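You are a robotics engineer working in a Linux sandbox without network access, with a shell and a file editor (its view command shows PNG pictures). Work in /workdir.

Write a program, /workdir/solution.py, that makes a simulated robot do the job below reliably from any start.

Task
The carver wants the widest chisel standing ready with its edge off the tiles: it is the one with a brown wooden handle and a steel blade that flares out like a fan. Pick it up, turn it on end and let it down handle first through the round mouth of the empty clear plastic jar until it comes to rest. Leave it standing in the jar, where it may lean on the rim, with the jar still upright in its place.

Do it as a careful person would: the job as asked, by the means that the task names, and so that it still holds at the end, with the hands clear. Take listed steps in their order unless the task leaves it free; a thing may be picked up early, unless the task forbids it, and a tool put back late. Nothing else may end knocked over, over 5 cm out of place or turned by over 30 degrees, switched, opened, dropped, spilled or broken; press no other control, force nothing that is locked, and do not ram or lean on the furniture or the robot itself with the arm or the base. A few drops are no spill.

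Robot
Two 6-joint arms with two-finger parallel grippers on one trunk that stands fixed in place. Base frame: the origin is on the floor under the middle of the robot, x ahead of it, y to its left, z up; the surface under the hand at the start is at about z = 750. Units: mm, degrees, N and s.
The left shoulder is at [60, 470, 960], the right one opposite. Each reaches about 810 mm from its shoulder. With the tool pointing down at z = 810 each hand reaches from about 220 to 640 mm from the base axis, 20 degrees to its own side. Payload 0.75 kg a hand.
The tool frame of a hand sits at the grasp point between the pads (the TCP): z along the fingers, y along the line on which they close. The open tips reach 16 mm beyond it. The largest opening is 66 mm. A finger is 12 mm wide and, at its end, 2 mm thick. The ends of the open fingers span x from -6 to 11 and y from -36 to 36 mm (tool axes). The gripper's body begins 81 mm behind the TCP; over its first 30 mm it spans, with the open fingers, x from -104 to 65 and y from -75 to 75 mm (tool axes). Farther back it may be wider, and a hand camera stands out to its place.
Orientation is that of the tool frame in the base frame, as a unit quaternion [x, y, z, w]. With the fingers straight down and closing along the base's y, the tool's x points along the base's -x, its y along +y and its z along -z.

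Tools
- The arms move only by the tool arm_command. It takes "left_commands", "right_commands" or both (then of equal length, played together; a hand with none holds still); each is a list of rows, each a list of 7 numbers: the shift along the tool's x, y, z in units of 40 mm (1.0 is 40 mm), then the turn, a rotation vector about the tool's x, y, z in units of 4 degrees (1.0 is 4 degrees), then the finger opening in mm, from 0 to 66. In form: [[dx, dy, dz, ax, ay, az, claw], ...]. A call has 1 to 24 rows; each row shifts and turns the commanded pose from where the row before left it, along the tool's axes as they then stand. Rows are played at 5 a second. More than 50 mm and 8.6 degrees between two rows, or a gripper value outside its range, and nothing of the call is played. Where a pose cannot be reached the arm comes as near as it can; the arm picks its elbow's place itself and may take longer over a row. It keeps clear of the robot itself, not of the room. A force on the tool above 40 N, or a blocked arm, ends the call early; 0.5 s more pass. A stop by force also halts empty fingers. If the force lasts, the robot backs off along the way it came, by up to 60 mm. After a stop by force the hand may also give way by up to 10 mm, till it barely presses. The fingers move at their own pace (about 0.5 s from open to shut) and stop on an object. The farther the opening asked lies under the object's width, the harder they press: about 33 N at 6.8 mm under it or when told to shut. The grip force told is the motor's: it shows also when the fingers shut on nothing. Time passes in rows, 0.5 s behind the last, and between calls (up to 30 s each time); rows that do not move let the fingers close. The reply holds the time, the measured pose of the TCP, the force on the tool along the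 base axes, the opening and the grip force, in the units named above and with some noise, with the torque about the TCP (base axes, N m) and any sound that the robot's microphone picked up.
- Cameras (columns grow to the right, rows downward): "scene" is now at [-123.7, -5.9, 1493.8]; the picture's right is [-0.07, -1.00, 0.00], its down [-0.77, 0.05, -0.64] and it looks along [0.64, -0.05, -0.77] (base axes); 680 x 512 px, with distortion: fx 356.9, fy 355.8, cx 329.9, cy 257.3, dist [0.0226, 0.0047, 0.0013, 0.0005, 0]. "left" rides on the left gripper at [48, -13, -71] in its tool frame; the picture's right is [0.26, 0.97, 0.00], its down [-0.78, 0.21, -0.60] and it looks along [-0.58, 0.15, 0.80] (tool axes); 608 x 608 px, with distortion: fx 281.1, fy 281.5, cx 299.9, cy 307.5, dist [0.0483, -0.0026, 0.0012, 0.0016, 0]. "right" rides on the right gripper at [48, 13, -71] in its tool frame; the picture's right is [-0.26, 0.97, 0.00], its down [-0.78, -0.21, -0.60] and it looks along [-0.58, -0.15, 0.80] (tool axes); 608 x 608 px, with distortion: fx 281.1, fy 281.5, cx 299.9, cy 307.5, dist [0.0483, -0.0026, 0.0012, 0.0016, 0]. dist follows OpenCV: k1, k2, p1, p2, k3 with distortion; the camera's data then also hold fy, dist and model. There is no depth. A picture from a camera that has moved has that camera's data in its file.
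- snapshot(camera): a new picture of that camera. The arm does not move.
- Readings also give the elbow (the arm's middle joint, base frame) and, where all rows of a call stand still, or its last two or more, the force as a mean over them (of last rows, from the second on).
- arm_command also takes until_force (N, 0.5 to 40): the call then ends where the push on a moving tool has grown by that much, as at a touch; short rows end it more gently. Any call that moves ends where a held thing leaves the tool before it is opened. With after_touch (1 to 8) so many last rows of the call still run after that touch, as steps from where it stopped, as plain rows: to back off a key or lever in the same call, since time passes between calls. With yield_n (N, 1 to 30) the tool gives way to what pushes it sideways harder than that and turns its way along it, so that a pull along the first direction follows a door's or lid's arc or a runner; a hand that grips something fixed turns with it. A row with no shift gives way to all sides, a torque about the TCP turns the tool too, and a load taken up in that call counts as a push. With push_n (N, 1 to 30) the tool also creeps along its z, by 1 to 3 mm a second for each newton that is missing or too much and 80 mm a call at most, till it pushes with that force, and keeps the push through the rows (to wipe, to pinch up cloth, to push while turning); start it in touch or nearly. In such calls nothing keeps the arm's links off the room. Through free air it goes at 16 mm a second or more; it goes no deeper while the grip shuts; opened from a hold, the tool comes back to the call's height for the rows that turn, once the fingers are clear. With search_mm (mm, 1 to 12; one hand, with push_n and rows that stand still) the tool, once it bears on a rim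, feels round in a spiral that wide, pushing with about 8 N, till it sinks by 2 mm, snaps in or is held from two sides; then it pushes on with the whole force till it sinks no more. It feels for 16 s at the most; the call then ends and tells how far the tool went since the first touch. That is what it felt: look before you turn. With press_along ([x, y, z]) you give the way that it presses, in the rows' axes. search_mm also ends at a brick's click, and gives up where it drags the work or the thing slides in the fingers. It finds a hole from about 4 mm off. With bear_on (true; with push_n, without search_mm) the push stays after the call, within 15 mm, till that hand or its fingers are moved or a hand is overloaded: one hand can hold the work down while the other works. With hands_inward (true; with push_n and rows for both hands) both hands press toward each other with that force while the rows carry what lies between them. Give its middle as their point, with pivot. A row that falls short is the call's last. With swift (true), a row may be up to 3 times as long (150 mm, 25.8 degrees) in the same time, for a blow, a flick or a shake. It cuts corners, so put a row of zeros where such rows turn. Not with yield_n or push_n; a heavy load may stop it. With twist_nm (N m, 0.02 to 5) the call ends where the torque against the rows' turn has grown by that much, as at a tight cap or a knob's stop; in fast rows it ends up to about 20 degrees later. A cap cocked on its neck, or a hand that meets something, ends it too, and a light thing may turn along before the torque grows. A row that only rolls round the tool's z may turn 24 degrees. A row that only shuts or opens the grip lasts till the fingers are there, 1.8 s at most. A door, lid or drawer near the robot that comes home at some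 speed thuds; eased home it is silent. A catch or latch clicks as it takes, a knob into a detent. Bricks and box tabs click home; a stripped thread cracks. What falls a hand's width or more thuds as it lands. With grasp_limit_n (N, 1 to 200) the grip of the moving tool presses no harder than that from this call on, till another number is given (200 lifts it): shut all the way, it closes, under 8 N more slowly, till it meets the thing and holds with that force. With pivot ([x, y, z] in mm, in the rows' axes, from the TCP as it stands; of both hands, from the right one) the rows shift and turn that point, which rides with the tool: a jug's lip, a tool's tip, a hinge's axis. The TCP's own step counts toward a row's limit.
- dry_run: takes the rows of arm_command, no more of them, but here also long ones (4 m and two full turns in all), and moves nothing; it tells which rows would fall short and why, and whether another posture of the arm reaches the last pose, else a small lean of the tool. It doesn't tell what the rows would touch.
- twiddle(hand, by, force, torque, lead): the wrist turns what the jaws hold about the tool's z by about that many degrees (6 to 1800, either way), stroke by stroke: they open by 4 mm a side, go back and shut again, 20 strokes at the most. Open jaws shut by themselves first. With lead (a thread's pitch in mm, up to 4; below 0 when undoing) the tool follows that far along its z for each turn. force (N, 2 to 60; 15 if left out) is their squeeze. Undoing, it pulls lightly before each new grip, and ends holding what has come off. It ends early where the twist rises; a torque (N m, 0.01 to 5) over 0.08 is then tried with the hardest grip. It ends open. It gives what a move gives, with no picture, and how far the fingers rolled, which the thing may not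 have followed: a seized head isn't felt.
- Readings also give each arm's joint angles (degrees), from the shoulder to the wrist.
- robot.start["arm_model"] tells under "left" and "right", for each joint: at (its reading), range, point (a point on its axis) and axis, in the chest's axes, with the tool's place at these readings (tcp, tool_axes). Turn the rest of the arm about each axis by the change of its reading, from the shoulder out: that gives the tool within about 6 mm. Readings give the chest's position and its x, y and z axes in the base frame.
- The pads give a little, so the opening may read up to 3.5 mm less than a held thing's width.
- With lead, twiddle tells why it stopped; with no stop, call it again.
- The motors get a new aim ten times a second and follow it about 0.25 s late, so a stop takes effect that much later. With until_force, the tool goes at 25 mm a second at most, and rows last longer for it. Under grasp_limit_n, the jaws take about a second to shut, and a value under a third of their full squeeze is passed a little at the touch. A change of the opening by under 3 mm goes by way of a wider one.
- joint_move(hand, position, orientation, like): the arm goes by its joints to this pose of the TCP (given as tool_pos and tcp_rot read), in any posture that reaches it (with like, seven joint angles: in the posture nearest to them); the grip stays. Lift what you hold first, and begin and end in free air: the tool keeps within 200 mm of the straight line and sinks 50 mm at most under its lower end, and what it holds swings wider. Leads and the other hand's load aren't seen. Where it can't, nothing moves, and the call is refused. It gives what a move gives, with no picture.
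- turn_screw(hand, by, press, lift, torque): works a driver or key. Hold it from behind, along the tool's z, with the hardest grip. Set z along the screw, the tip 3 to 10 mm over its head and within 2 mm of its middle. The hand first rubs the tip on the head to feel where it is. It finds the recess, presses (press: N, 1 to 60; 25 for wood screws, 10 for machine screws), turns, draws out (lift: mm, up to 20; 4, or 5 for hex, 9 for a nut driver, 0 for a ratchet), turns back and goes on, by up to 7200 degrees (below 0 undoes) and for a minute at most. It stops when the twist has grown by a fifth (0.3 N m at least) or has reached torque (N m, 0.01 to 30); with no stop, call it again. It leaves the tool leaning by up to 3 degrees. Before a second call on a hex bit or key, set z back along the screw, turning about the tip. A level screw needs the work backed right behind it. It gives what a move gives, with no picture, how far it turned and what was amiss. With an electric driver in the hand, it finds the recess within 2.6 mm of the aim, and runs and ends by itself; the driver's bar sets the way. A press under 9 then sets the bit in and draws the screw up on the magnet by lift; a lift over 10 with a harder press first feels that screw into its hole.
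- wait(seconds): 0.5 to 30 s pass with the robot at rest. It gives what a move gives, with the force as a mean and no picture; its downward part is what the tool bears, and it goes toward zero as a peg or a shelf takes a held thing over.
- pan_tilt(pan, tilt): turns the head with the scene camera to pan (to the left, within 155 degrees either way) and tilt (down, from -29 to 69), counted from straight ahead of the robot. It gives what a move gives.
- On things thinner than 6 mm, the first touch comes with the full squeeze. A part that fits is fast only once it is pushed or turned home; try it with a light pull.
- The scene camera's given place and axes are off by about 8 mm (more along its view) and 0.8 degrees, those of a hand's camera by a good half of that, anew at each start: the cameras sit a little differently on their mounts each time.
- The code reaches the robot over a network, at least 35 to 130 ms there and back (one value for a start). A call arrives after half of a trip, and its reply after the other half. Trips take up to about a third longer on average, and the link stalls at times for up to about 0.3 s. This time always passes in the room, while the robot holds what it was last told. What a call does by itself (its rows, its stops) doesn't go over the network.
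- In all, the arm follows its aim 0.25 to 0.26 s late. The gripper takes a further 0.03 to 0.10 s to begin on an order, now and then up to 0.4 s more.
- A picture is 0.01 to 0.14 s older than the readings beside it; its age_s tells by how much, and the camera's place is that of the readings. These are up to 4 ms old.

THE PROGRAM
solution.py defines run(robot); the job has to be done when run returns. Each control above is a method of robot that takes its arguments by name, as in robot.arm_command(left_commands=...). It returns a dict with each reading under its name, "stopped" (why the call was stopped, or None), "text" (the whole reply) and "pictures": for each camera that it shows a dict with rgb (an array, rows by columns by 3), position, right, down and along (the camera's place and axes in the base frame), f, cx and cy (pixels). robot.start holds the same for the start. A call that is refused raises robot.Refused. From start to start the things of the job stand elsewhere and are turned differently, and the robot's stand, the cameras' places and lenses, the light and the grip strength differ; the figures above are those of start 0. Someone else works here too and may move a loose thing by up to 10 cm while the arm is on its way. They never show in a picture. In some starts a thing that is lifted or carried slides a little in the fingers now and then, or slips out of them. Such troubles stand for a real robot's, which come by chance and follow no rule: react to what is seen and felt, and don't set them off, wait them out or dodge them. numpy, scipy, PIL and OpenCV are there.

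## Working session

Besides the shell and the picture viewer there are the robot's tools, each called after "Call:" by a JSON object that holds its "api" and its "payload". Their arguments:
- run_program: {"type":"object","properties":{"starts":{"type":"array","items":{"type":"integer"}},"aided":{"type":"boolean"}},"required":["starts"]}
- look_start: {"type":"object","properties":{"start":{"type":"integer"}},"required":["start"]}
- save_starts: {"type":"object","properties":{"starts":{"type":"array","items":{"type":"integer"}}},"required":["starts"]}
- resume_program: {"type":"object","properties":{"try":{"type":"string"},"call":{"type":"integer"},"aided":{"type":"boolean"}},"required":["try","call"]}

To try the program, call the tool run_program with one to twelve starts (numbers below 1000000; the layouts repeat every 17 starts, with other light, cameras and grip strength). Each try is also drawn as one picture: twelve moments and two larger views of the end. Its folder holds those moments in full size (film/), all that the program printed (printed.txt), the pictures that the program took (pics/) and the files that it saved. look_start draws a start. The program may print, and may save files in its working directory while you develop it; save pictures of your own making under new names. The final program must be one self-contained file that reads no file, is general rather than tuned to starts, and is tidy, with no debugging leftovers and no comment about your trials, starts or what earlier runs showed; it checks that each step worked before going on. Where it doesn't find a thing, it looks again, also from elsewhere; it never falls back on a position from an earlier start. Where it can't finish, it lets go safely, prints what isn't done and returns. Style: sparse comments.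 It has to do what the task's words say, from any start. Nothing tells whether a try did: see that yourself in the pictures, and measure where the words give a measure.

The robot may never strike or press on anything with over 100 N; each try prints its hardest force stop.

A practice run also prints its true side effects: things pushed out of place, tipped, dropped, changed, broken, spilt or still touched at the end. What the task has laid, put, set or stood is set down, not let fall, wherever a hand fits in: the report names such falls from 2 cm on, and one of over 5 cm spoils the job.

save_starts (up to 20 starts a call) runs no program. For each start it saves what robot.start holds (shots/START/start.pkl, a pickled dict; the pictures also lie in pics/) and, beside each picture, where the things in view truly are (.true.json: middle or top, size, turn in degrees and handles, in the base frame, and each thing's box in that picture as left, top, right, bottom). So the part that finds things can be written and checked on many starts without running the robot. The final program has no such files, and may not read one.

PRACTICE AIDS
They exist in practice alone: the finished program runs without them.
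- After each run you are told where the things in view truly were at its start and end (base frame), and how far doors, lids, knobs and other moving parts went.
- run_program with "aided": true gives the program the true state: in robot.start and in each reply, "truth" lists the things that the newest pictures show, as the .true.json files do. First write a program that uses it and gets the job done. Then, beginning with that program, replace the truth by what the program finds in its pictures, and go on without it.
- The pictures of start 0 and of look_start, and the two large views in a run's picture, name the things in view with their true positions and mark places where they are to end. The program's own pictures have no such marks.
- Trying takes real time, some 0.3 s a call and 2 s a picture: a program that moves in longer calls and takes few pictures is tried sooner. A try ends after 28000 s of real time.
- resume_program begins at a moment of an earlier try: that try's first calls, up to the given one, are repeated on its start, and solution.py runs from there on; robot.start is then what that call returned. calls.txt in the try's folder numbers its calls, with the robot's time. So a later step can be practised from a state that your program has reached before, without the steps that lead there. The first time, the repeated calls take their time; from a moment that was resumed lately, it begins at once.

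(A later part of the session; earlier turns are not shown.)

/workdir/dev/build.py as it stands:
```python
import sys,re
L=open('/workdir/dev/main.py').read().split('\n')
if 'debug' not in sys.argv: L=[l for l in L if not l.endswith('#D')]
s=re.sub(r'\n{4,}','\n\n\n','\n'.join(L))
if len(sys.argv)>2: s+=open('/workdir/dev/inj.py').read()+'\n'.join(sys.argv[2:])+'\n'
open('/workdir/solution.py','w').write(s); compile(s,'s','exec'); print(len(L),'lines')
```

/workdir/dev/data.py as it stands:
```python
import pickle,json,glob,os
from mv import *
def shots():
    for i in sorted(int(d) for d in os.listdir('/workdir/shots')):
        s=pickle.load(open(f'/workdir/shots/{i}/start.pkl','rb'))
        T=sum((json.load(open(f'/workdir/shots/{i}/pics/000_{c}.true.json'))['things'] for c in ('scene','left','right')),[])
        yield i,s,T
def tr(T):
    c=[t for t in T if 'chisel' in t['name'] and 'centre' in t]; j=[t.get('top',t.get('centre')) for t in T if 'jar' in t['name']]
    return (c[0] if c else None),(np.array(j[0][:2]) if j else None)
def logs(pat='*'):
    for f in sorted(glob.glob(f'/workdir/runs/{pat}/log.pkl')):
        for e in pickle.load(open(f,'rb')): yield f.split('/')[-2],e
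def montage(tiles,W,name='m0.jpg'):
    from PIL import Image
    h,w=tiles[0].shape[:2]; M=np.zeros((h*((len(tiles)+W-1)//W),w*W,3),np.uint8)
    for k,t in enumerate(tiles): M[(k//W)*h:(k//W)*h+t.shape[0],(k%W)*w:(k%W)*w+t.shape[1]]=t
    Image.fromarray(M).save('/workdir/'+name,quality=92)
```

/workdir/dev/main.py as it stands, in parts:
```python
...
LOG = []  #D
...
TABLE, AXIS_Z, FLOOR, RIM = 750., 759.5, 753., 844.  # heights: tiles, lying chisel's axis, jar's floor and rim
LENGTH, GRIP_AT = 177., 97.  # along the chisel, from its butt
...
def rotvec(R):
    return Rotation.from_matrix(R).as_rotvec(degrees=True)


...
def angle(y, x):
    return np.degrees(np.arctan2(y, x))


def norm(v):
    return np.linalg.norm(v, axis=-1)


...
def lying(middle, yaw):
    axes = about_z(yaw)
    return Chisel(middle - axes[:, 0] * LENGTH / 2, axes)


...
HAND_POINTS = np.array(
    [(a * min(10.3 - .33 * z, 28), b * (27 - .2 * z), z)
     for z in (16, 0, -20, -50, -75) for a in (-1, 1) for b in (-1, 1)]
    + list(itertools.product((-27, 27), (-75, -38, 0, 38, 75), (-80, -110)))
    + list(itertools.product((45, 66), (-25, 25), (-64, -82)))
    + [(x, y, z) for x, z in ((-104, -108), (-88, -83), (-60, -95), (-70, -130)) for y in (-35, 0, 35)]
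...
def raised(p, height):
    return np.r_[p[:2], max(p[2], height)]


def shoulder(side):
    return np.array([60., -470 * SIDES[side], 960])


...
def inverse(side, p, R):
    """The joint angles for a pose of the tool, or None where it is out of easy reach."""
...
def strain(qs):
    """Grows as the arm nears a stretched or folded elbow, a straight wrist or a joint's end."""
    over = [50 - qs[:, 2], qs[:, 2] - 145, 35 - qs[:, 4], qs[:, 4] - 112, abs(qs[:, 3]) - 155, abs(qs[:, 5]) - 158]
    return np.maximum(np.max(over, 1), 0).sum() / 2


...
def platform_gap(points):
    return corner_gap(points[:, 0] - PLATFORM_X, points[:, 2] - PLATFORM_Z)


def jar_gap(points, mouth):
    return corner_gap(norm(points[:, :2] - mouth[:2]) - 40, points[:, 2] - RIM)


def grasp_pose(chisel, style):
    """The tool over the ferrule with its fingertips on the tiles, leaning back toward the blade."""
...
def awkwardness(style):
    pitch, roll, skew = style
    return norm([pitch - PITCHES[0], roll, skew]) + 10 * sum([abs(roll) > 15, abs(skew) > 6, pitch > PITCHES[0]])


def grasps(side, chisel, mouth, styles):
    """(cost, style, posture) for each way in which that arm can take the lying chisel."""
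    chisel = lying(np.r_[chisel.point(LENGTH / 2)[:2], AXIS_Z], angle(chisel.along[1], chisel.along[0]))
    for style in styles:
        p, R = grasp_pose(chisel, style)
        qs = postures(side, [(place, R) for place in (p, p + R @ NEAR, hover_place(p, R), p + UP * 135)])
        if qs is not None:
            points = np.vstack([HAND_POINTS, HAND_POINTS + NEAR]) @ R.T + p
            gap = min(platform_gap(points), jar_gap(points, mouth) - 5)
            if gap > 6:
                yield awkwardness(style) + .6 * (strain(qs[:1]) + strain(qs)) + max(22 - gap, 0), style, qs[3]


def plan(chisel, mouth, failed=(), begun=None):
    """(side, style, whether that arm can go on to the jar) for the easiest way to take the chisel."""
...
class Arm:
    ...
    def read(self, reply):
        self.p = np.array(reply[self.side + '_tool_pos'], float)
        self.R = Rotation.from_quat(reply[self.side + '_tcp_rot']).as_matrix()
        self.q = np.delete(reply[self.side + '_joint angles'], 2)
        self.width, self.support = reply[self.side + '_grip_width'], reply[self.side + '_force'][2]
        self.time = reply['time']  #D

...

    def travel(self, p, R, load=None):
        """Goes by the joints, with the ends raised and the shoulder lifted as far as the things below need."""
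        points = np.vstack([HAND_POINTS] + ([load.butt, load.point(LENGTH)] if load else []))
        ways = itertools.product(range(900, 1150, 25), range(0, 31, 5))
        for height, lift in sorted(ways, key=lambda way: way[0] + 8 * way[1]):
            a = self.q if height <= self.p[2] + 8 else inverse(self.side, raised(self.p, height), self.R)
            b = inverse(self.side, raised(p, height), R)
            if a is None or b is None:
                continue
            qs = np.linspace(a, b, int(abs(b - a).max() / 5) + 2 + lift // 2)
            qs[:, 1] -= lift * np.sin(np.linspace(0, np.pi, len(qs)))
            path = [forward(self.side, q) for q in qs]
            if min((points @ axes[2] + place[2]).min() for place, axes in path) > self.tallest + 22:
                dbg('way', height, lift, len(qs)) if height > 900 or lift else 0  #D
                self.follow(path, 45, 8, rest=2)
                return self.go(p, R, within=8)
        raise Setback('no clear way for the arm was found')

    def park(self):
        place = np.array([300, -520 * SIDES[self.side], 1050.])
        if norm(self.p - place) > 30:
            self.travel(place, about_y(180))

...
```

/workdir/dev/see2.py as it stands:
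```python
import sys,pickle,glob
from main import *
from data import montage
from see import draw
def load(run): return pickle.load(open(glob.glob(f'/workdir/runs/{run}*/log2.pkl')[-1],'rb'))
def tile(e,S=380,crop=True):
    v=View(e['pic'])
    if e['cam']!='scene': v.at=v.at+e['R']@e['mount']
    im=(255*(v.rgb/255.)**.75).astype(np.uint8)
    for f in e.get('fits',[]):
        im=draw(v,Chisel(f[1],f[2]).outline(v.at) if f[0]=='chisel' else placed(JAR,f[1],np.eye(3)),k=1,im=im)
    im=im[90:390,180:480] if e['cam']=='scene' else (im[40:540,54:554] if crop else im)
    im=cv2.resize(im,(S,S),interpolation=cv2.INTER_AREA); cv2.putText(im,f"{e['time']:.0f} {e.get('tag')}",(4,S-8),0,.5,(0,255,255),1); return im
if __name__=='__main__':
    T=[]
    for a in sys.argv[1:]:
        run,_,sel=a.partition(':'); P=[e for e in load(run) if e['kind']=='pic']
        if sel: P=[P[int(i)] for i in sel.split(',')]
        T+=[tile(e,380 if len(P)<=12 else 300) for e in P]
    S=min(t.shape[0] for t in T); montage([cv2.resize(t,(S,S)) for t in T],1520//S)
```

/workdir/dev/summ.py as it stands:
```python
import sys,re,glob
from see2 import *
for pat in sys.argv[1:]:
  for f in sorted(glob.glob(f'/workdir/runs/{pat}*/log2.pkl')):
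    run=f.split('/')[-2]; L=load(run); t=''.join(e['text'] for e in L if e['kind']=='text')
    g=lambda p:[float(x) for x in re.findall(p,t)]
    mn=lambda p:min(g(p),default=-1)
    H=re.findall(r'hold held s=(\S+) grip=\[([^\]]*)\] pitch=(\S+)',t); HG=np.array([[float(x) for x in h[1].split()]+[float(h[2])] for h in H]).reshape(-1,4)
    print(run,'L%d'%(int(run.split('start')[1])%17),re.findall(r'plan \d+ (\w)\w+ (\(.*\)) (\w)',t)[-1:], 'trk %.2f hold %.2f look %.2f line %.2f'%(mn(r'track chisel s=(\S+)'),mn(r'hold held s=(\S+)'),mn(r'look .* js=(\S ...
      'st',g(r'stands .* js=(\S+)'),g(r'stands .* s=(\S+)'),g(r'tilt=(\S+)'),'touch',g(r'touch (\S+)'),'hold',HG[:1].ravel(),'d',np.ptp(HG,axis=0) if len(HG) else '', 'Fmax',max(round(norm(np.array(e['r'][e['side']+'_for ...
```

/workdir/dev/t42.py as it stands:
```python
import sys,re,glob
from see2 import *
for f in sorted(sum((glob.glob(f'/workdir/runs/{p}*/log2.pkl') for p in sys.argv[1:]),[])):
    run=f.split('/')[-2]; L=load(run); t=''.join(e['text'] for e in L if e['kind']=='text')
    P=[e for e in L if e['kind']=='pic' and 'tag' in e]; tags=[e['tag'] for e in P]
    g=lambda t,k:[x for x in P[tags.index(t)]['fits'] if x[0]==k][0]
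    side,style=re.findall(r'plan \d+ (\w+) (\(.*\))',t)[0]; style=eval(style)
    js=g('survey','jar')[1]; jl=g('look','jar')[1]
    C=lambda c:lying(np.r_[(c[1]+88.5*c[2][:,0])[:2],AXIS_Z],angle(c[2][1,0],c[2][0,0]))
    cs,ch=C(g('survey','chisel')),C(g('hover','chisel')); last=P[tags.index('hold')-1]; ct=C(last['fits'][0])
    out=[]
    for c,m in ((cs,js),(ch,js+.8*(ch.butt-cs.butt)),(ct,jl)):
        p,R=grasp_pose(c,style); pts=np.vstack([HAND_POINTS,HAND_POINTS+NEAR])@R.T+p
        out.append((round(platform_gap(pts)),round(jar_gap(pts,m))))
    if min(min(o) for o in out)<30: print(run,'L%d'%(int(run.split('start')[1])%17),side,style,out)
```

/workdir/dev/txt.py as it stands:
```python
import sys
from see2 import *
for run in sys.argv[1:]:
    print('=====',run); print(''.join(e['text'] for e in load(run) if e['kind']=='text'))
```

```bash
cd /workdir/dev; python summ.py 019; python t42.py 019 | head -12; python txt.py 019_start50007 | tail -8
```

```text
019_start50001 L4 [('r', '(10, 0, 0)', 'T')] trk 0.77 hold 0.35 look 1.05 line 0.40 st [0.88] [0.35] [13.89] touch [-1.0, 6.5] hold [ 0.4  0.  -6.  10. ] d [0.2 0.1 0.2 1. ] Fmax 17 SB 0
019_start50002 L5 [('l', '(22, -15, -6)', 'T')] trk 0.75 hold 0.31 look 0.46 line 0.37 st [0.83] [0.52] [4.59] touch [4.8, 7.6] hold [-0.4 -0.1 -2.8 22. ] d [1.4 0.5 0.5 1. ] Fmax 31 SB 0
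019_start50003 L6 [('l', '(28, 0, 0)', 'T')] trk 0.93 hold 0.37 look 0.71 line 0.44 st [0.96] [0.51] [2.91] touch [-0.1, 6.1] hold [-2.9 -0.1 -5.4 26. ] d [1.4 0.3 0.4 3. ] Fmax 29 SB 0
019_start50004 L7 [('l', '(28, 0, 0)', 'T')] trk 0.54 hold 0.36 look 0.53 line 0.46 st [0.89] [0.52] [3.72] touch [6.0, 3.0] hold [ 2.7  0.4 -5.  25. ] d [0.3 0.1 0.3 1. ] Fmax 28 SB 0
019_start50005 L8 [('l', '(16, 15, 6)', 'T')] trk 0.89 hold 0.48 look 0.76 line 0.47 st [1.04] [0.58] [14.34] touch [2.0, 1.4] hold [-0.7  0.3 -2.3 14. ] d [0.2 0.2 1.  1. ] Fmax 26 SB 0
019_start50006 L9 [('l', '(28, 0, 0)', 'T')] trk 0.88 hold 0.31 look 0.59 line 0.47 st [1.01] [0.51] [0.64] touch [-1.1, 7.0] hold [-2.5  0.1 -5.5 27. ] d [1.3 0.7 0.5 4. ] Fmax 25 SB 0
019_start50007 L10 [('r', '(28, 0, 0)', 'T')] trk 0.80 hold 0.24 look 0.52 line 0.42 st [0.94] [0.51] [4.0] touch [1.4, -2.0, 0.1, 8.1] hold [-0.4 -0.1 -5.2 20. ] d [4.1 0.7 0.8 7. ] Fmax 33 SB 0
019_start50008 L11 [('r', '(22, 0, 0)', 'T')] trk 0.87 hold 0.39 look 0.79 line 0.47 st [0.97] [0.56] [1.09] touch [-2.1, 9.1] hold [-1.3 -0.1 -5.1 22. ] d [7.2 0.4 2.8 5. ] Fmax 21 SB 0
019_start50009 L12 [('l', '(16, 0, 0)', 'T')] trk 0.89 hold 0.41 look 0.64 line 0.45 st [1.03] [0.59] [12.01] touch [1.1, 4.0] hold [ 0.3  0.4 -5.3 14. ] d [0.4 0.2 0.2 0. ] Fmax 32 SB 0
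019_start50010 L13 [('r', '(22, 0, 6)', 'T')] trk 0.72 hold 0.32 look 0.61 line 0.44 st [0.84] [0.48] [4.37] touch [0.8, 1.7] hold [-2.6  0.3 -6.1 21. ] d [1.3 0.4 1.2 6. ] Fmax 25 SB 0
019_start50011 L14 [('l', '(16, -15, -6)', 'T')] trk 0.80 hold 0.44 look 0.71 line 0.50 st [0.91] [0.48] [6.1] touch [2.9, 2.5] hold [ 0.8  0.3 -2.4 15. ] d [0.5 0.2 0.5 1. ] Fmax 26 SB 0
019_start50012 L15 [('r', '(22, 0, 0)', 'T')] trk 0.78 hold 0.29 look 0.80 line 0.45 st [0.78] [0.51] [4.02] touch [-0.7, 4.9] hold [-2.5  0.  -6.4 22. ] d [0.8 0.1 1.1 6. ] Fmax 17 SB 0
019_start50001 L4 right (10, 0, 0) [(29, 153), (38, 145), (33, 166)]
019_start50005 L8 left (28, 15, 6) [(27, 143), (11, 145), (12, 145)]
019_start50007 L10 left (22, 8, 6) [(24, 200), (16, 203), (20, 193)]
019_start50008 L11 right (22, 0, 0) [(15, 22), (6, 24), (7, 22)]
019_start50010 L13 right (22, 0, 6) [(204, 28), (198, 29), (202, 28)]
019_start50011 L14 left (16, -15, -6) [(289, 65), (22, 1), (22, 26)]
019_start50012 L15 right (22, 0, 0) [(22, 186), (29, 191), (31, 195)]
[236] hold held s=0.27 grip=[-4.5  0.5 -5.7] pitch=27 skew=0.1 near=0.27 far=0.28 w=16.6
[236] line mouth=[ 436.2 -170.5  844.7] js=0.42 off=1.46
[252] hold held s=0.28 grip=[-4.4  0.5 -5.8] pitch=27 skew=0.1 near=0.28 far=0.29 w=16.6
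17.1/5 13.4/4 10.2/5 8.4/5 8.2/7 8.2/8 8.1/11 touch 8.1 4.0 [1.5 0.7]
[274] hold held s=0.32 grip=[-4.4  0.5 -5.8] pitch=27 skew=0.1 near=0.32 far=0.33 w=16.6
[288] stands mouth=[ 435.7 -169.1  850. ] js=0.94 chisel s=0.51 grip=[ 435.2 -169.2  855.9] yaw=-82 tilt=4.0
[288] end
```

View /workdir/runs/019_start50007/film.png

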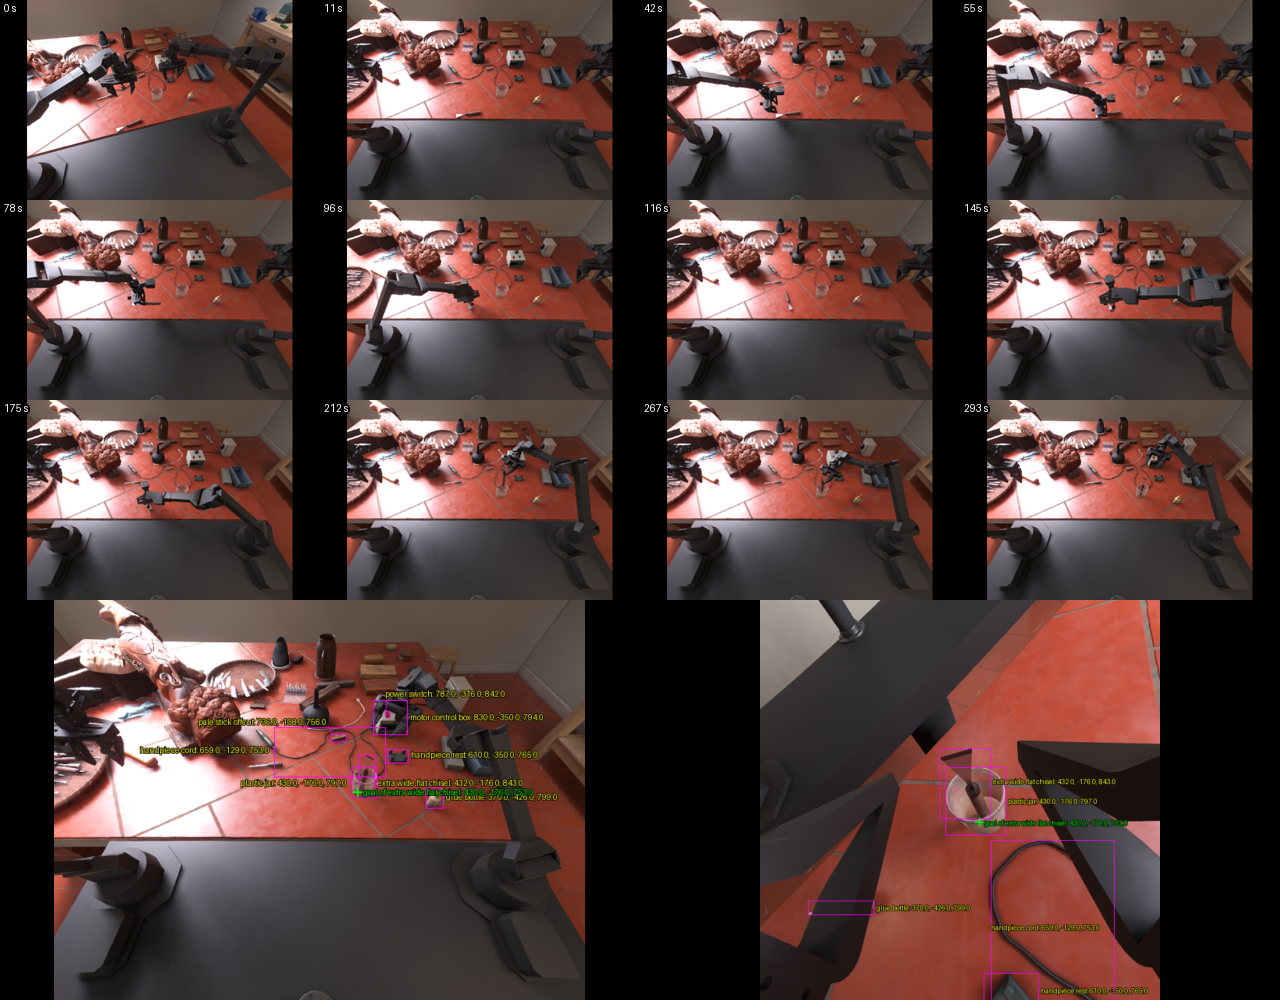

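```bash
cd /workdir/dev; cp main.py main_v6.py; python - <<'E'
s=open('main.py').read()
def rep(a,b):
    global s
    assert s.count(a)==1,(a,s.count(a)); s=s.replace(a,b)
rep('''    def travel(self, p, R, load=None):
''','''    def lifted(self, height):
        """The present posture, raised to that height: straight up if the joints allow it, else from the shoulder."""
        if height <= self.p[2] + 8:
            return self.q
        q = inverse(self.side, raised(self.p, height), self.R)
        swing = angle(height - self.p[2], norm((self.p - shoulder(self.side))[:2]))
        return self.q - [0, swing, 0, 0, 0, 0] if q is None else q

    def travel(self, p, R, load=None):
''')
rep('''            a = self.q if height <= self.p[2] + 8 else inverse(self.side, raised(self.p, height), self.R)
            b = inverse(self.side, raised(p, height), R)
            if a is None or b is None:
                continue
''','''            a, b = self.lifted(height), inverse(self.side, raised(p, height), R)
            if b is None:
                continue
''')
rep('''                yield awkwardness(style) + .6 * (strain(qs[:1]) + strain(qs)) + max(22 - gap, 0), style, qs[3]
''','''                tightness = max(22 - gap, 0) + 2 * max(14 - gap, 0)
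                yield awkwardness(style) + .6 * (strain(qs[:1]) + strain(qs)) + tightness, style, qs[3]
''')
open('main.py','w').write(s)
E
cat > t44.py <<'E'
import main as M, main_v6 as O, numpy as np, collections
from multiprocessing import Pool
LAY=[(356,253,-6,380,-18),(372,331,139,480,-12),(253,47,-96,430,-42),(290,134,-118,430,42),(318,-112,179,430,-349),(379,10,12,377,-100),(377,176,92,380,-149),(402,121,-168,416,-100),(303,300,144,380,117),(371,88,63,336,-100),(263,64,100,430,-176),(249,86,-82,380,-37),(317,145,129,380,-116),(450,-6,-87,430,-216),(238,287,-110,380,149),(348,-61,171,430,-337),(419,27,163,480,-69)]
def one(i):
    x,y,a,jx,jy=LAY[i]; rng=np.random.default_rng(i); out=[]
    for dx in (-16,-6,6):
        c=M.lying(np.array([x+dx,y,M.AXIS_Z]),a+rng.normal()*2); m=np.array([jx+dx+rng.normal()*6,jy+rng.normal()*6,M.RIM]); r=[]
        for mod in (O,M):
            try:
                side,style,d=mod.plan(c,m); p,R=M.grasp_pose(c,style); pts=np.vstack([M.HAND_POINTS,M.HAND_POINTS+M.NEAR])@R.T+p
                r.append(f'{side[0]}{style}{"" if d else "D"} g{min(M.platform_gap(pts),M.jar_gap(pts,m)):.0f}')
            except Exception as e: r.append('FAIL')
        out.append(r[0] if r[0]==r[1] else r[0]+' -> '+r[1])
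    return f'L{i} '+' | '.join(out)
if __name__=='__main__':
    with Pool(2) as p: print('\n'.join(p.map(one,range(17))))
E
OMP_NUM_THREADS=1 python t44.py
```

```text
L0 l(28, 0, 0) g144 | l(28, 0, 0) g152 | l(28, 0, 0) g159
L1 l(28, 8, 6) g60 | l(28, 8, 6) g71 | l(28, 8, 6) g81
L2 r(16, -15, 0) g22 | r(22, -15, -6) g21 | r(22, -8, -6) g20
L3 l(16, -8, 0) g23 | r(22, -8, 0) g22 | l(28, 0, 0) g16
L4 r(10, 0, 0) g27 | r(10, 0, 0) g31 | r(16, 0, 0) g22
L5 l(16, -8, -6) g30 | l(22, -15, -6) g43 | l(22, -15, -6) g43
L6 l(28, 0, 0) g103 | l(28, 0, 0) g118 | l(28, 0, 0) g127
L7 l(28, 0, 0) g52 | l(28, 0, 0) g62 | l(28, 0, 0) g74
L8 l(16, 15, 6) g26 | l(16, 15, 6) g30 | l(22, 15, 6) g30
L9 l(28, 0, 0) g128 | l(28, 0, 0) g127 | l(28, 0, 0) g128
L10 l(22, 15, 6) g23 | l(22, 15, 6) g28 | l(22, 8, 6)D g24
L11 r(16, -8, -6) g18 | r(16, -8, -6) g23 | r(22, 0, 0) g16
L12 l(16, 0, 0) g27 | l(16, 0, 0) g34 | l(16, 0, 0) g49
L13 r(28, 0, -6) g26 | r(22, 0, 6) g26 | r(22, 0, 0) g26
L14 l(16, -15, -6) g14 | l(10, -15, -6) g20 | l(16, -15, 0) g22
L15 r(16, 0, 0) g27 | r(22, 0, 0) g24 | r(28, 0, 0) g20
L16 l(28, 0, 0) g50 | l(28, 0, 0) g56 | l(28, 0, 0) g54
```

```bash
cd /workdir/dev; python build.py debug
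```

```text
973 lines
```

Call:
{"api": "run_program", "payload": {"starts": [50007,69999,70016,70000,70017,70002,70003,70020,69994,69992,69989,69991]}}

```text
start 50007: the program ran to its end; ended at 293 s after 125 calls; force stops 0; side effects: none; picture: runs/020_start50007/film.png
truly, at the start (base frame, mm): extra wide flat chisel middle [263.0, 64.0, 759.0], turned 100.0 degrees; plastic jar top [430.0, -176.0, 753.0], turned -90.0 degrees; plastic jar middle [430.0, -176.0, 797.0], turned -90.0 degrees; glue bottle middle [370.0, -426.0, 799.0], turned -90.0 degrees; handpiece rest middle [610.0, -350.0, 765.0], turned -90.0 degrees; handpiece cord middle [659.0, -129.0, 753.0]; marking scriber middle [556.0, 213.0, 759.0], turned 98.0 degrees; power switch middle [787.0, -316.0, 842.0], turned to -14.0 degrees (shut -14.0, open 14.0)
truly, at the end (base frame, mm): extra wide flat chisel middle [430.0, -175.0, 843.0], turned -88.0 degrees; plastic jar top [430.0, -176.0, 753.0], turned -90.0 degrees; glue bottle middle [370.0, -426.0, 799.0], turned -90.0 degrees; large whetstone middle [630.0, -580.0, 764.0], turned -10.0 degrees; whetstone soaking trough middle [610.0, -675.0, 777.0], turned 0.0 degrees
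truly, parts that move: power switch turns from -14 (shut) to 14 (open) degrees: -14 at the start, -14 to -14 on the way, -14 at the end; collet ring turns from 0 (shut) to 60 (open) degrees: -0 at the start, -0 to -0 on the way, -0 at the end; direction switch slides from 0 (shut) to 16 (open) mm: 0 at the start, 0 to 0 on the way, 0 at the end; speed dial turns from 0 (shut) to 270 (open) degrees: 0 at the start, 0 to 0 on the way, 0 at the end
The chisel stands in the jar.

start 69999: the program ran to its end; ended at 166 s after 72 calls; force stops 0; side effects: none; picture: runs/020_start69999/film.png
truly, at the start (base frame, mm): extra wide flat chisel middle [263.0, 64.0, 759.0], turned 100.0 degrees; plastic jar middle [430.0, -176.0, 797.0], turned -90.0 degrees; glue bottle middle [370.0, -426.0, 799.0], turned -90.0 degrees; handpiece rest middle [610.0, -350.0, 765.0], turned -90.0 degrees; handpiece cord middle [659.0, -129.0, 753.0]; power switch middle [787.0, -316.0, 842.0], turned to -14.0 degrees (shut -14.0, open 14.0); direction switch middle [786.0, -368.0, 845.0], slid to 0.0 (shut 0.0, open 16.0); large whetstone middle [630.0, -580.0, 764.0], turned -10.0 degrees; pale stick offcut middle [736.0, -108.0, 756.0], turned -68.0 degrees; speed dial middle [849.0, -350.0, 853.0], turned to 0.0 degrees (shut 0.0, open 270.0); motor control box middle [830.0, -350.0, 794.0], turned -90.0 degrees; whetstone soaking trough middle [610.0, -675.0, 777.0], turned 0.0 degrees; marking scriber middle [556.0, 213.0, 759.0], turned 98.0 degrees
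truly, at the end (base frame, mm): extra wide flat chisel middle [430.0, -173.0, 843.0], turned -177.0 degrees; glue bottle middle [370.0, -426.0, 799.0], turned -90.0 degrees; large whetstone middle [630.0, -580.0, 764.0], turned -10.0 degrees
truly, parts that move: power switch turns from -14 (shut) to 14 (open) degrees: -14 at the start, -14 to -14 on the way, -14 at the end; direction switch slides from 0 (shut) to 16 (open) mm: 0 at the start, 0 to 0 on the way, 0 at the end; speed dial turns from 0 (shut) to 270 (open) degrees: 0 at the start, 0 to 0 on the way, 0 at the end; collet ring turns from 0 (shut) to 60 (open) degrees: -0 at the start, -0 to -0 on the way, -0 at the end
The chisel stands in the jar.

start 70016: the program ran to its end; ended at 279 s after 124 calls; force stops 0; side effects: none; picture: runs/020_start70016/film.png
truly, at the start (base frame, mm): extra wide flat chisel middle [263.0, 64.0, 759.0], turned 100.0 degrees; plastic jar top [430.0, -176.0, 753.0], turned -90.0 degrees; plastic jar middle [430.0, -176.0, 797.0], turned -90.0 degrees; glue bottle middle [370.0, -426.0, 799.0], turned -90.0 degrees; handpiece rest middle [610.0, -350.0, 765.0], turned -90.0 degrees; handpiece cord middle [659.0, -129.0, 753.0]; marking scriber middle [556.0, 213.0, 759.0], turned 98.0 degrees; power switch middle [787.0, -316.0, 842.0], turned to -14.0 degrees (shut -14.0, open 14.0); direction switch middle [786.0, -368.0, 845.0], slid to 0.0 (shut 0.0, open 16.0)
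truly, at the end (base frame, mm): extra wide flat chisel middle [431.0, -177.0, 843.0], turned -65.0 degrees; plastic jar top [430.0, -176.0, 753.0], turned -90.0 degrees; glue bottle middle [370.0, -426.0, 799.0], turned -90.0 degrees; large whetstone middle [630.0, -580.0, 764.0], turned -10.0 degrees; whetstone soaking trough middle [610.0, -675.0, 777.0], turned 0.0 degrees
truly, parts that move: power switch turns from -14 (shut) to 14 (open) degrees: -14 at the start, -14 to -14 on the way, -14 at the end; direction switch slides from 0 (shut) to 16 (open) mm: 0 at the start, 0 to 0 on the way, 0 at the end; collet ring turns from 0 (shut) to 60 (open) degrees: -0 at the start, -0 to -0 on the way, -0 at the end; speed dial turns from 0 (shut) to 270 (open) degrees: 0 at the start, 0 to 0 on the way, 0 at the end
The chisel stands in the jar.

start 70000: the program ran to its end; ended at 174 s after 71 calls; force stops 0; side effects: none; picture: runs/020_start70000/film.png
truly, at the start (base frame, mm): extra wide flat chisel middle [249.0, 86.0, 759.0], turned -82.0 degrees; plastic jar top [380.0, -37.0, 753.0], turned -90.0 degrees; plastic jar middle [380.0, -37.0, 797.0], turned -90.0 degrees; marking scriber middle [506.0, 213.0, 759.0], turned 98.0 degrees; glue bottle middle [320.0, -287.0, 799.0], turned -90.0 degrees; handpiece cord middle [609.0, -129.0, 753.0]; rotary handpiece middle [676.0, 231.0, 763.0], turned 126.0 degrees; pale stick offcut middle [686.0, -108.0, 756.0], turned -68.0 degrees; collet ring middle [676.0, 231.0, 763.0], turned to -0.0 degrees (shut 0.0, open 60.0); handpiece rest middle [560.0, -350.0, 765.0], turned -90.0 degrees; power switch middle [737.0, -316.0, 842.0], turned to -14.0 degrees (shut -14.0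, open 14.0); rough prop block middle [689.0, 436.0, 772.0], turned -149.0 degrees; small lead plug middle [755.0, 31.0, 753.0], turned 82.0 degrees; direction switch middle [736.0, -368.0, 845.0], slid to 0.0 (shut 0.0, open 16.0)
truly, at the end (base frame, mm): extra wide flat chisel middle [364.0, -19.0, 841.0], turned 133.0 degrees; glue bottle middle [320.0, -287.0, 799.0], turned -90.0 degrees; large whetstone middle [580.0, -580.0, 764.0], turned -10.0 degrees; whetstone soaking trough middle [560.0, -675.0, 777.0], turned 0.0 degrees; handpiece rest middle [560.0, -350.0, 765.0], turned -90.0 degrees
truly, parts that move: collet ring turns from 0 (shut) to 60 (open) degrees: -0 at the start, -0 to -0 on the way, -0 at the end; power switch turns from -14 (shut) to 14 (open) degrees: -14 at the start, -14 to -14 on the way, -14 at the end; direction switch slides from 0 (shut) to 16 (open) mm: 0 at the start, 0 to 0 on the way, 0 at the end
The chisel stands in the jar.

start 70017: the program ran to its end; ended at 188 s after 81 calls; force stops 0; side effects: none; picture: runs/020_start70017/film.png
truly, at the start (base frame, mm): extra wide flat chisel middle [249.0, 86.0, 759.0], turned -82.0 degrees; plastic jar top [380.0, -37.0, 753.0], turned -90.0 degrees; plastic jar middle [380.0, -37.0, 797.0], turned -90.0 degrees; marking scriber middle [506.0, 213.0, 759.0], turned 98.0 degrees; glue bottle middle [320.0, -287.0, 799.0], turned -90.0 degrees; handpiece cord middle [609.0, -129.0, 753.0]; rotary handpiece middle [676.0, 231.0, 763.0], turned 126.0 degrees; collet ring middle [676.0, 231.0, 763.0], turned to -0.0 degrees (shut 0.0, open 60.0); handpiece rest middle [560.0, -350.0, 765.0], turned -90.0 degrees; pale stick offcut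 middle [686.0, -108.0, 756.0], turned -68.0 degrees
truly, at the end (base frame, mm): extra wide flat chisel middle [373.0, -31.0, 843.0], turned 171.0 degrees; plastic jar top [380.0, -37.0, 753.0], turned -90.0 degrees; glue bottle middle [320.0, -287.0, 799.0], turned -90.0 degrees; large whetstone middle [580.0, -580.0, 764.0], turned -10.0 degrees; whetstone soaking trough middle [560.0, -675.0, 777.0], turned 0.0 degrees; handpiece rest middle [560.0, -350.0, 765.0], turned -90.0 degrees
truly, parts that move: collet ring turns from 0 (shut) to 60 (open) degrees: -0 at the start, -0 to -0 on the way, -0 at the end; direction switch slides from 0 (shut) to 16 (open) mm: 0 at the start, 0 to 0 on the way, 0 at the end; power switch turns from -14 (shut) to 14 (open) degrees: -14 at the start, -14 to -14 on the way, -14 at the end
The chisel stands in the jar.

start 70002: the program ran to its end; ended at 161 s after 72 calls; force stops 0; side effects: none; picture: runs/020_start70002/film.png
truly, at the start (base frame, mm): extra wide flat chisel middle [450.0, -7.0, 759.0], turned -87.0 degrees; plastic jar top [430.0, -216.0, 753.0], turned -90.0 degrees; plastic jar middle [430.0, -216.0, 797.0], turned -90.0 degrees; glue bottle middle [370.0, -466.0, 799.0], turned -90.0 degrees; handpiece rest middle [610.0, -350.0, 765.0], turned -90.0 degrees; marking scriber middle [556.0, 213.0, 759.0], turned 98.0 degrees; handpiece cord middle [659.0, -129.0, 753.0]
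truly, at the end (base frame, mm): extra wide flat chisel middle [431.0, -212.0, 843.0], turned 173.0 degrees; plastic jar top [430.0, -216.0, 753.0], turned -90.0 degrees; glue bottle middle [370.0, -466.0, 799.0], turned -90.0 degrees; plastic jar middle [430.0, -216.0, 797.0], turned -90.0 degrees; large whetstone middle [630.0, -580.0, 764.0], turned -10.0 degrees; whetstone soaking trough middle [610.0, -675.0, 777.0], turned 0.0 degrees
truly, parts that move: power switch turns from -14 (shut) to 14 (open) degrees: -14 at the start, -14 to -14 on the way, -14 at the end; direction switch slides from 0 (shut) to 16 (open) mm: 0 at the start, 0 to 0 on the way, 0 at the end; collet ring turns from 0 (shut) to 60 (open) degrees: -0 at the start, -0 to -0 on the way, -0 at the end
The chisel stands in the jar.

start 70003: the program ran to its end; ended at 165 s after 68 calls; force stops 0; side effects: none; picture: runs/020_start70003/film.png
truly, at the start (base frame, mm): extra wide flat chisel middle [238.0, 287.0, 759.0], turned -110.0 degrees; plastic jar middle [380.0, 149.0, 797.0], turned -90.0 degrees; glue bottle middle [320.0, -101.0, 799.0], turned -90.0 degrees; marking scriber middle [506.0, 263.0, 759.0], turned 98.0 degrees; handpiece cord middle [609.0, -79.0, 753.0]; rough prop block middle [689.0, 486.0, 772.0], turned -149.0 degrees; rough prop block middle [659.0, 649.0, 772.0], turned -143.0 degrees; rotary handpiece middle [676.0, 281.0, 763.0], turned 126.0 degrees; collet ring middle [676.0, 281.0, 763.0], turned to -0.0 degrees (shut 0.0, open 60.0); pale stick offcut middle [686.0, -58.0, 756.0], turned -68.0 degrees
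truly, at the end (base frame, mm): extra wide flat chisel middle [383.0, 153.0, 843.0], turned -68.0 degrees; plastic jar top [380.0, 149.0, 753.0], turned -90.0 degrees; whetstone soaking trough middle [560.0, -625.0, 777.0], turned 0.0 degrees; large whetstone middle [580.0, -530.0, 764.0], turned -10.0 degrees
truly, parts that move: collet ring turns from 0 (shut) to 60 (open) degrees: -0 at the start, -0 to -0 on the way, -0 at the end
The chisel stands in the jar.

start 70020: the program ran to its end; ended at 165 s after 68 calls; force stops 0; side effects: none; picture: runs/020_start70020/film.png
truly, at the start (base frame, mm): extra wide flat chisel middle [238.0, 287.0, 759.0], turned -110.0 degrees; plastic jar middle [380.0, 149.0, 797.0], turned -90.0 degrees; glue bottle middle [320.0, -101.0, 799.0], turned -90.0 degrees; marking scriber middle [506.0, 263.0, 759.0], turned 98.0 degrees; handpiece cord middle [609.0, -79.0, 753.0]; rough prop block middle [689.0, 486.0, 772.0], turned -149.0 degrees; rotary handpiece middle [676.0, 281.0, 763.0], turned 126.0 degrees; rough prop block middle [659.0, 649.0, 772.0], turned -143.0 degrees; collet ring middle [676.0, 281.0, 763.0], turned to -0.0 degrees (shut 0.0, open 60.0)
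truly, at the end (base frame, mm): extra wide flat chisel middle [381.0, 155.0, 843.0], turned -63.0 degrees; plastic jar top [382.0, 148.0, 753.0], turned -90.0 degrees; whetstone soaking trough middle [560.0, -625.0, 777.0], turned 0.0 degrees; large whetstone middle [580.0, -530.0, 764.0], turned -10.0 degrees
truly, parts that move: collet ring turns from 0 (shut) to 60 (open) degrees: -0 at the start, -0 to -0 on the way, -0 at the end
The chisel stands in the jar.

start 69994: the program ran to its end; ended at 201 s after 86 calls; force stops 0; side effects: none; picture: runs/020_start69994/film.png
truly, at the start (base frame, mm): extra wide flat chisel middle [379.0, 10.0, 759.0], turned 12.0 degrees; glue bottle middle [317.0, -350.0, 799.0], turned -90.0 degrees; plastic jar middle [377.0, -100.0, 797.0], turned -90.0 degrees; handpiece rest middle [660.0, -350.0, 765.0], turned -90.0 degrees; marking scriber middle [606.0, 213.0, 759.0], turned 98.0 degrees; handpiece cord middle [709.0, -129.0, 753.0]
truly, at the end (base frame, mm): extra wide flat chisel middle [378.0, -100.0, 843.0], turned -74.0 degrees; plastic jar top [377.0, -100.0, 753.0], turned -90.0 degrees; glue bottle middle [317.0, -350.0, 799.0], turned -90.0 degrees
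truly, parts that move: collet ring turns from 0 (shut) to 60 (open) degrees: -0 at the start, -0 to -0 on the way, -0 at the end
The chisel stands in the jar.

start 69992: the program ran to its end; ended at 171 s after 76 calls; force stops 0; side effects: none; picture: runs/020_start69992/film.png
truly, at the start (base frame, mm): extra wide flat chisel middle [290.0, 134.0, 759.0], turned -118.0 degrees; plastic jar top [430.0, 42.0, 753.0], turned -90.0 degrees; plastic jar middle [430.0, 42.0, 797.0], turned -90.0 degrees; glue bottle middle [370.0, -208.0, 799.0], turned -90.0 degrees; marking scriber middle [556.0, 213.0, 759.0], turned 98.0 degrees; rotary handpiece middle [726.0, 231.0, 763.0], turned 126.0 degrees; collet ring middle [726.0, 231.0, 763.0], turned to -0.0 degrees (shut 0.0, open 60.0); handpiece cord middle [659.0, -129.0, 753.0]; rough prop block middle [739.0, 436.0, 772.0], turned -149.0 degrees; handpiece rest middle [610.0, -350.0, 765.0], turned -90.0 degrees; pale stick offcut middle [736.0, -108.0, 756.0], turned -68.0 degrees; rough prop block middle [709.0, 599.0, 772.0], turned -143.0 degrees
truly, at the end (base frame, mm): extra wide flat chisel middle [430.0, 42.0, 843.0], turned -76.0 degrees; plastic jar top [430.0, 42.0, 753.0], turned -90.0 degrees; glue bottle middle [370.0, -208.0, 799.0], turned -90.0 degrees; large whetstone middle [630.0, -580.0, 764.0], turned -10.0 degrees; whetstone soaking trough middle [610.0, -675.0, 777.0], turned 0.0 degrees
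truly, parts that move: collet ring turns from 0 (shut) to 60 (open) degrees: -0 at the start, -0 to -0 on the way, -0 at the end
The chisel stands in the jar.

start 69989: the program ran to its end; ended at 197 s after 86 calls; force stops 0; side effects: none; picture: runs/020_start69989/film.png
truly, at the start (base frame, mm): extra wide flat chisel middle [356.0, 253.0, 759.0], turned -6.0 degrees; plastic jar top [380.0, -18.0, 753.0], turned -90.0 degrees; plastic jar middle [380.0, -18.0, 797.0], turned -90.0 degrees; glue bottle middle [320.0, -268.0, 799.0], turned -90.0 degrees; rough prop block middle [689.0, 386.0, 772.0], turned -149.0 degrees; marking scriber middle [506.0, 163.0, 759.0], turned 98.0 degrees; rough prop block middle [659.0, 549.0, 772.0], turned -143.0 degrees; handpiece cord middle [609.0, -179.0, 753.0]; rotary handpiece middle [676.0, 181.0, 763.0], turned 126.0 degrees; collet ring middle [676.0, 181.0, 763.0], turned to -0.0 degrees (shut 0.0, open 60.0); pale stick offcut middle [686.0, -158.0, 756.0], turned -68.0 degrees; wooden mallet middle [580.0, 744.0, 768.0], turned -119.0 degrees
truly, at the end (base frame, mm): extra wide flat chisel middle [382.0, -20.0, 843.0], turned -112.0 degrees; glue bottle middle [320.0, -268.0, 799.0], turned -90.0 degrees; handpiece rest middle [560.0, -400.0, 765.0], turned -90.0 degrees; large whetstone middle [580.0, -630.0, 764.0], turned -10.0 degrees; whetstone soaking trough middle [560.0, -725.0, 777.0], turned 0.0 degrees
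truly, parts that move: collet ring turns from 0 (shut) to 60 (open) degrees: -0 at the start, -0 to -0 on the way, -0 at the end
The chisel stands in the jar.

start 69991: the program ran to its end; ended at 172 s after 63 calls; force stops 0; side effects: none; picture: runs/020_start69991/film.png
truly, at the start (base frame, mm): extra wide flat chisel middle [253.0, 47.0, 759.0], turned -96.0 degrees; plastic jar top [430.0, -42.0, 753.0], turned -90.0 degrees; plastic jar middle [430.0, -42.0, 797.0], turned -90.0 degrees; glue bottle middle [370.0, -292.0, 799.0], turned -90.0 degrees; marking scriber middle [556.0, 213.0, 759.0], turned 98.0 degrees; handpiece cord middle [659.0, -129.0, 753.0]; rotary handpiece middle [726.0, 231.0, 763.0], turned 126.0 degrees; collet ring middle [726.0, 231.0, 763.0], turned to -0.0 degrees (shut 0.0, open 60.0); handpiece rest middle [610.0, -350.0, 765.0], turned -90.0 degrees
truly, at the end (base frame, mm): extra wide flat chisel middle [432.0, -39.0, 843.0], turned -150.0 degrees; plastic jar top [430.0, -42.0, 753.0], turned -90.0 degrees; glue bottle middle [370.0, -292.0, 799.0], turned -90.0 degrees; large whetstone middle [630.0, -580.0, 764.0], turned -10.0 degrees; whetstone soaking trough middle [610.0, -675.0, 777.0], turned 0.0 degrees
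truly, parts that move: collet ring turns from 0 (shut) to 60 (open) degrees: -0 at the start, -0 to -0 on the way, -0 at the end; direction switch slides from 0 (shut) to 16 (open) mm: 0 at the start, 0 to 0 on the way, 0 at the end; power switch turns from -14 (shut) to 14 (open) degrees: -14 at the start, -14 to -14 on the way, -14 at the end
The chisel stands in the jar.
```

```bash
cd /workdir/dev; python summ.py 020; python txt.py 020_start69989 | cut -c1-150 | head -24; python txt.py 020_start69999 | grep -E "plan|placing|look|way|end"; for r in runs; do for d in /workdir/runs/020_*; do python txt.py $(basename $d) | grep -v '^$' | tail -2 | tr '\n' ' ' | cut -c1-60; done; done
```

```text
020_start50007 L10 [('r', '(28, 0, 0)', 'T')] trk 0.79 hold 0.24 look 0.51 line 0.44 st [0.96] [0.54] [3.12] touch [1.8, -3.5, 1.2, 7.1] hold [-0.3  0.  -5.2 20. ] d [ 1.9  0.2  0.4 10. ] Fmax 32 SB 0
020_start69989 L0 [('l', '(28, 0, 0)', 'T')] trk 0.79 hold 0.39 look 0.75 line 0.49 st [1.01] [0.55] [0.58] touch [-0.2, -0.1, 0.2, 5.6] hold [-1.  -0.1 -4.7 24. ] d [1.6 0.2 0.6 1. ] Fmax 31 SB 0
020_start69991 L2 [('r', '(22, -15, -6)', 'T')] trk 0.97 hold 0.30 look 0.85 line 0.51 st [1.05] [0.56] [1.38] touch [3.8, 5.5] hold [-0.4  0.5 -4.9 20. ] d [0.7 0.1 0.4 1. ] Fmax 23 SB 0
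020_start69992 L3 [('l', '(28, 0, 0)', 'T')] trk 0.75 hold 0.36 look 0.79 line 0.60 st [0.97] [0.51] [2.85] touch [2.2, 1.8] hold [-1.   0.2 -5.  28. ] d [0.6 0.  0.3 1. ] Fmax 21 SB 0
020_start69994 L5 [('l', '(22, -15, -6)', 'T')] trk 0.89 hold 0.37 look 0.53 line 0.45 st [0.87] [0.54] [5.75] touch [3.7, 4.1] hold [-1.8 -0.5 -5.5 22. ] d [0.7 0.1 0.5 1. ] Fmax 32 SB 0
020_start69999 L10 [('l', '(22, 8, 6)', 'T')] trk 0.85 hold 0.36 look 0.80 line 0.49 st [0.92] [0.49] [0.79] touch [1.9, 6.3] hold [-2.2  0.3 -3.3 20. ] d [3.9 0.6 1.7 2. ] Fmax 29 SB 0
020_start70000 L11 [('r', '(16, -8, -6)', 'T')] trk 0.86 hold 0.28 look 0.61 line 0.42 st [0.91] [0.59] [15.07] touch [1.3, 4.6] hold [-0.9 -0.1 -6.2 15. ] d [0.8 0.3 0.6 1. ] Fmax 25 SB 0
020_start70002 L13 [('r', '(22, 0, 6)', 'T')] trk 0.73 hold 0.34 look 0.55 line 0.43 st [0.88] [0.49] [4.45] touch [-0.8, 2.0] hold [-2.6  0.1 -6.2 21. ] d [0.7 0.1 0.2 1. ] Fmax 24 SB 0
020_start70003 L14 [('l', '(16, -15, -6)', 'T')] trk 0.76 hold 0.37 look 0.71 line 0.49 st [0.9] [0.57] [1.4] touch [3.1, 0.1] hold [-0.9  0.7 -1.2 14. ] d [1.1 0.2 0.7 4. ] Fmax 27 SB 0
020_start70016 L10 [('r', '(28, 0, 0)', 'T')] trk 0.81 hold 0.30 look 0.63 line 0.42 st [0.83] [0.54] [3.94] touch [2.6, -0.5, -0.4, 3.2] hold [-3.1 -0.1 -6.1 20. ] d [ 1.5  0.2  3.  11. ] Fmax 32 SB 0
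020_start70017 L11 [('r', '(16, -8, -6)', 'T')] trk 0.86 hold 0.40 look 0.73 line 0.50 st [0.87] [0.47] [3.82] touch [2.3, 6.6] hold [-1.2  0.3 -6.3 14. ] d [1.  0.2 1.4 1. ] Fmax 27 SB 0
020_start70020 L14 [('l', '(16, -15, -6)', 'T')] trk 0.89 hold 0.47 look 0.76 line 0.51 st [0.99] [0.51] [5.26] touch [3.4, 5.2] hold [ 2.2  0.5 -3.5 15. ] d [0.1 0.1 0.3 0. ] Fmax 28 SB 0
===== 020_start69989
[9] survey chisel s=0.55 grip=[365.2 260.4 759.5] yaw=-9 like=1.07 mouth=[387.7 -14.3 844.1] js=0.81
[23] survey chisel s=0.93 grip=[363.6 260.8 757.4] yaw=-6 like=1.61 mouth=[387.7 -14.3 844.1] js=0.81
plan 8 left (28, 0, 0) True
[42] hover chisel s=1.11 grip=[-15.   -2.5 150.4] pitch=32 skew=0.6 like=1.76 mount=[-5.7  3.6  2.7]
[42] recheck mouth=[387.6 -14.1 844.7] js=0.81 drift=[ 1.6 -0.6  0. ]
plan 1 left (28, 0, 0) True
[60] track chisel s=1.14 grip=[-29.4   1.2  87.3] pitch=28 skew=0.1 at=[365.3 258.  761.9]
[68] track chisel s=1.13 grip=[-29.9  -0.9  40.9] pitch=28 skew=0.1 at=[365.6 256.4 762. ]
   go 4 [-1.7 -1.1 -0.2]
[77] track chisel s=0.81 grip=[ 3.3 -1.2  5. ] pitch=28 skew=0.3 at=[364.2 254.9 760.4]
11.4/-2 9.8/2 7.2/1 4.9/1 2.5/6 -0.0/6 -0.2/11 -0.2/16 touch -0.2 6.4 [ 2.  -0.2]
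[89] track chisel s=0.89 grip=[-6.1 -0.4 -3.5] pitch=25 skew=0.3 at=[364.5 254.8 760.8]
-0.1/7 -0.1/10 touch -0.1 3.2 [3.8 0.6]
[95] track chisel s=0.88 grip=[-6.1 -0.3 -3.3] pitch=24 skew=0.4 at=[364.3 254.7 760.6]
0.2/8 0.2/11 touch 0.2 1.7 [-0.8  2.9]
[101] track chisel s=0.79 grip=[-1.2  1.3 -5.8] pitch=25 skew=0.3 at=[364.5 254.6 760.9]
[107] hold held s=0.42 grip=[-1.  -0.1 -4.7] pitch=24 skew=-0.4 near=0.42 far=0.48 w=16.9
placing 6 0
way 925 5 20
[121] hold held s=0.46 grip=[-2.2 -0.3 -5.1] pitch=25 skew=0.1 near=0.46 far=0.47 w=16.8
[121] look mouth=[386.4 -16.7 845.2] js=0.75 was=[389.2 -14.7 844.7]
[132] hold held s=0.43 grip=[-2.3 -0.2 -4.8] pitch=25 skew=0.0 near=0.43 far=0.44 w=16.8
[132] line mouth=[385.9 -17.1 842.2] js=0.53 off=3.07
plan 60 left (22, 8, 6) False
plan 34 left (22, 8, 6) True
placing 13 -40
way 925 0 17
[88] look mouth=[ 436.3 -167.3  838. ] js=0.8 was=[ 430.4 -178.1  842.3]
way 1025 0 20
[166] end
[282] stands mouth=[ 436.  -168.2  849.7] js=0.96 chisel s=0
way 1025 0 20 [196] end 
way 1025 0 19 [172] end 
way 1000 0 19 [171] end 
way 1025 0 22 [200] end 
way 1025 0 20 [166] end 
way 1025 0 19 [174] end 
way 1025 0 17 [161] end 
way 1025 0 17 [165] end 
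[268] stands mouth=[ 434.5 -170.5  849.5] js=0.83 chisel s=0
way 1025 0 20 [188] end 
way 1025 0 17 [165] end 
```

```bash
cd /workdir/dev; cat > t45.py <<'E'
from see2 import *
import main
for run,jar in (('018_start10332',(417,-219)),('019_start50007',(436,-169))):
    m=[e for e in load(run) if e['kind']=='move'][-1]; a=Arm.__new__(Arm); a.side=m['side']; a.read(m['r']); a.tallest=FLOOR+LENGTH
    def follow(path,*x,**k):
        print(run,'from',a.p,'q',a.q)
        for p,R in path[:7]:
            pts=HAND_POINTS@R.T+p; print('  ',p,'low %.0f'%pts[:,2].min(),'dist to blade top %.0f'%norm(pts-np.r_[jar,930]).min())
        print('   first turn %.1f'%norm(rotvec(a.R.T@path[0][1])))
    a.follow=follow; a.go=lambda *x,**k:None; main.LOG.clear(); a.park(); print(main.LOG)
E
python t45.py
```

```text
018_start10332 from [ 392.  -151.   962.6] q [ 60.6  48.7  52.6 -49.6 119.3 -59.3]
   [ 391.1 -152.6  998.7] low 962 dist to blade top 86
   [ 408.6 -185.8 1007.8] low 980 dist to blade top 71
   [ 421.6 -220.  1016.2] low 995 dist to blade top 74
   [ 430.  -254.5 1023.7] low 1007 dist to blade top 89
   [ 434.1 -288.6 1030.5] low 1012 dist to blade top 108
   [ 433.9 -321.8 1036.4] low 1017 dist to blade top 111
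   [ 429.9 -353.5 1041.4] low 1022 dist to blade top 123
   first turn 4.6
[{'kind': 'text', 'text': 'way 1000 0 16\n'}]
019_start50007 from [ 491.4 -215.1  994.8] q [ 13.9  57.6  29.4  59.2 123.2  75.2]
   [ 488.5 -216.1 1023.9] low 984 dist to blade top 103
   [ 491.5 -229.7 1032.8] low 999 dist to blade top 117
   [ 492.7 -244.5 1040.9] low 1013 dist to blade top 130
   [ 492.1 -260.2 1048.2] low 1026 dist to blade top 143
   [ 489.8 -276.8 1054.6] low 1035 dist to blade top 156
   [ 485.7 -294.2 1060.1] low 1040 dist to blade top 169
   [ 479.8 -312.  1064.8] low 1043 dist to blade top 181
   first turn 3.5
[{'kind': 'text', 'text': 'way 1025 0 19\n'}]
```

```bash
cd /workdir/dev; cp main.py main_v7.py; python build.py debug "PLAN={0:'chisel_far',7:'chisel_far',9:'jar_far',12:'chisel_late',16:'drop_lift',6:'drop_travel'}" "ANG=120"
```

```text
973 lines
```

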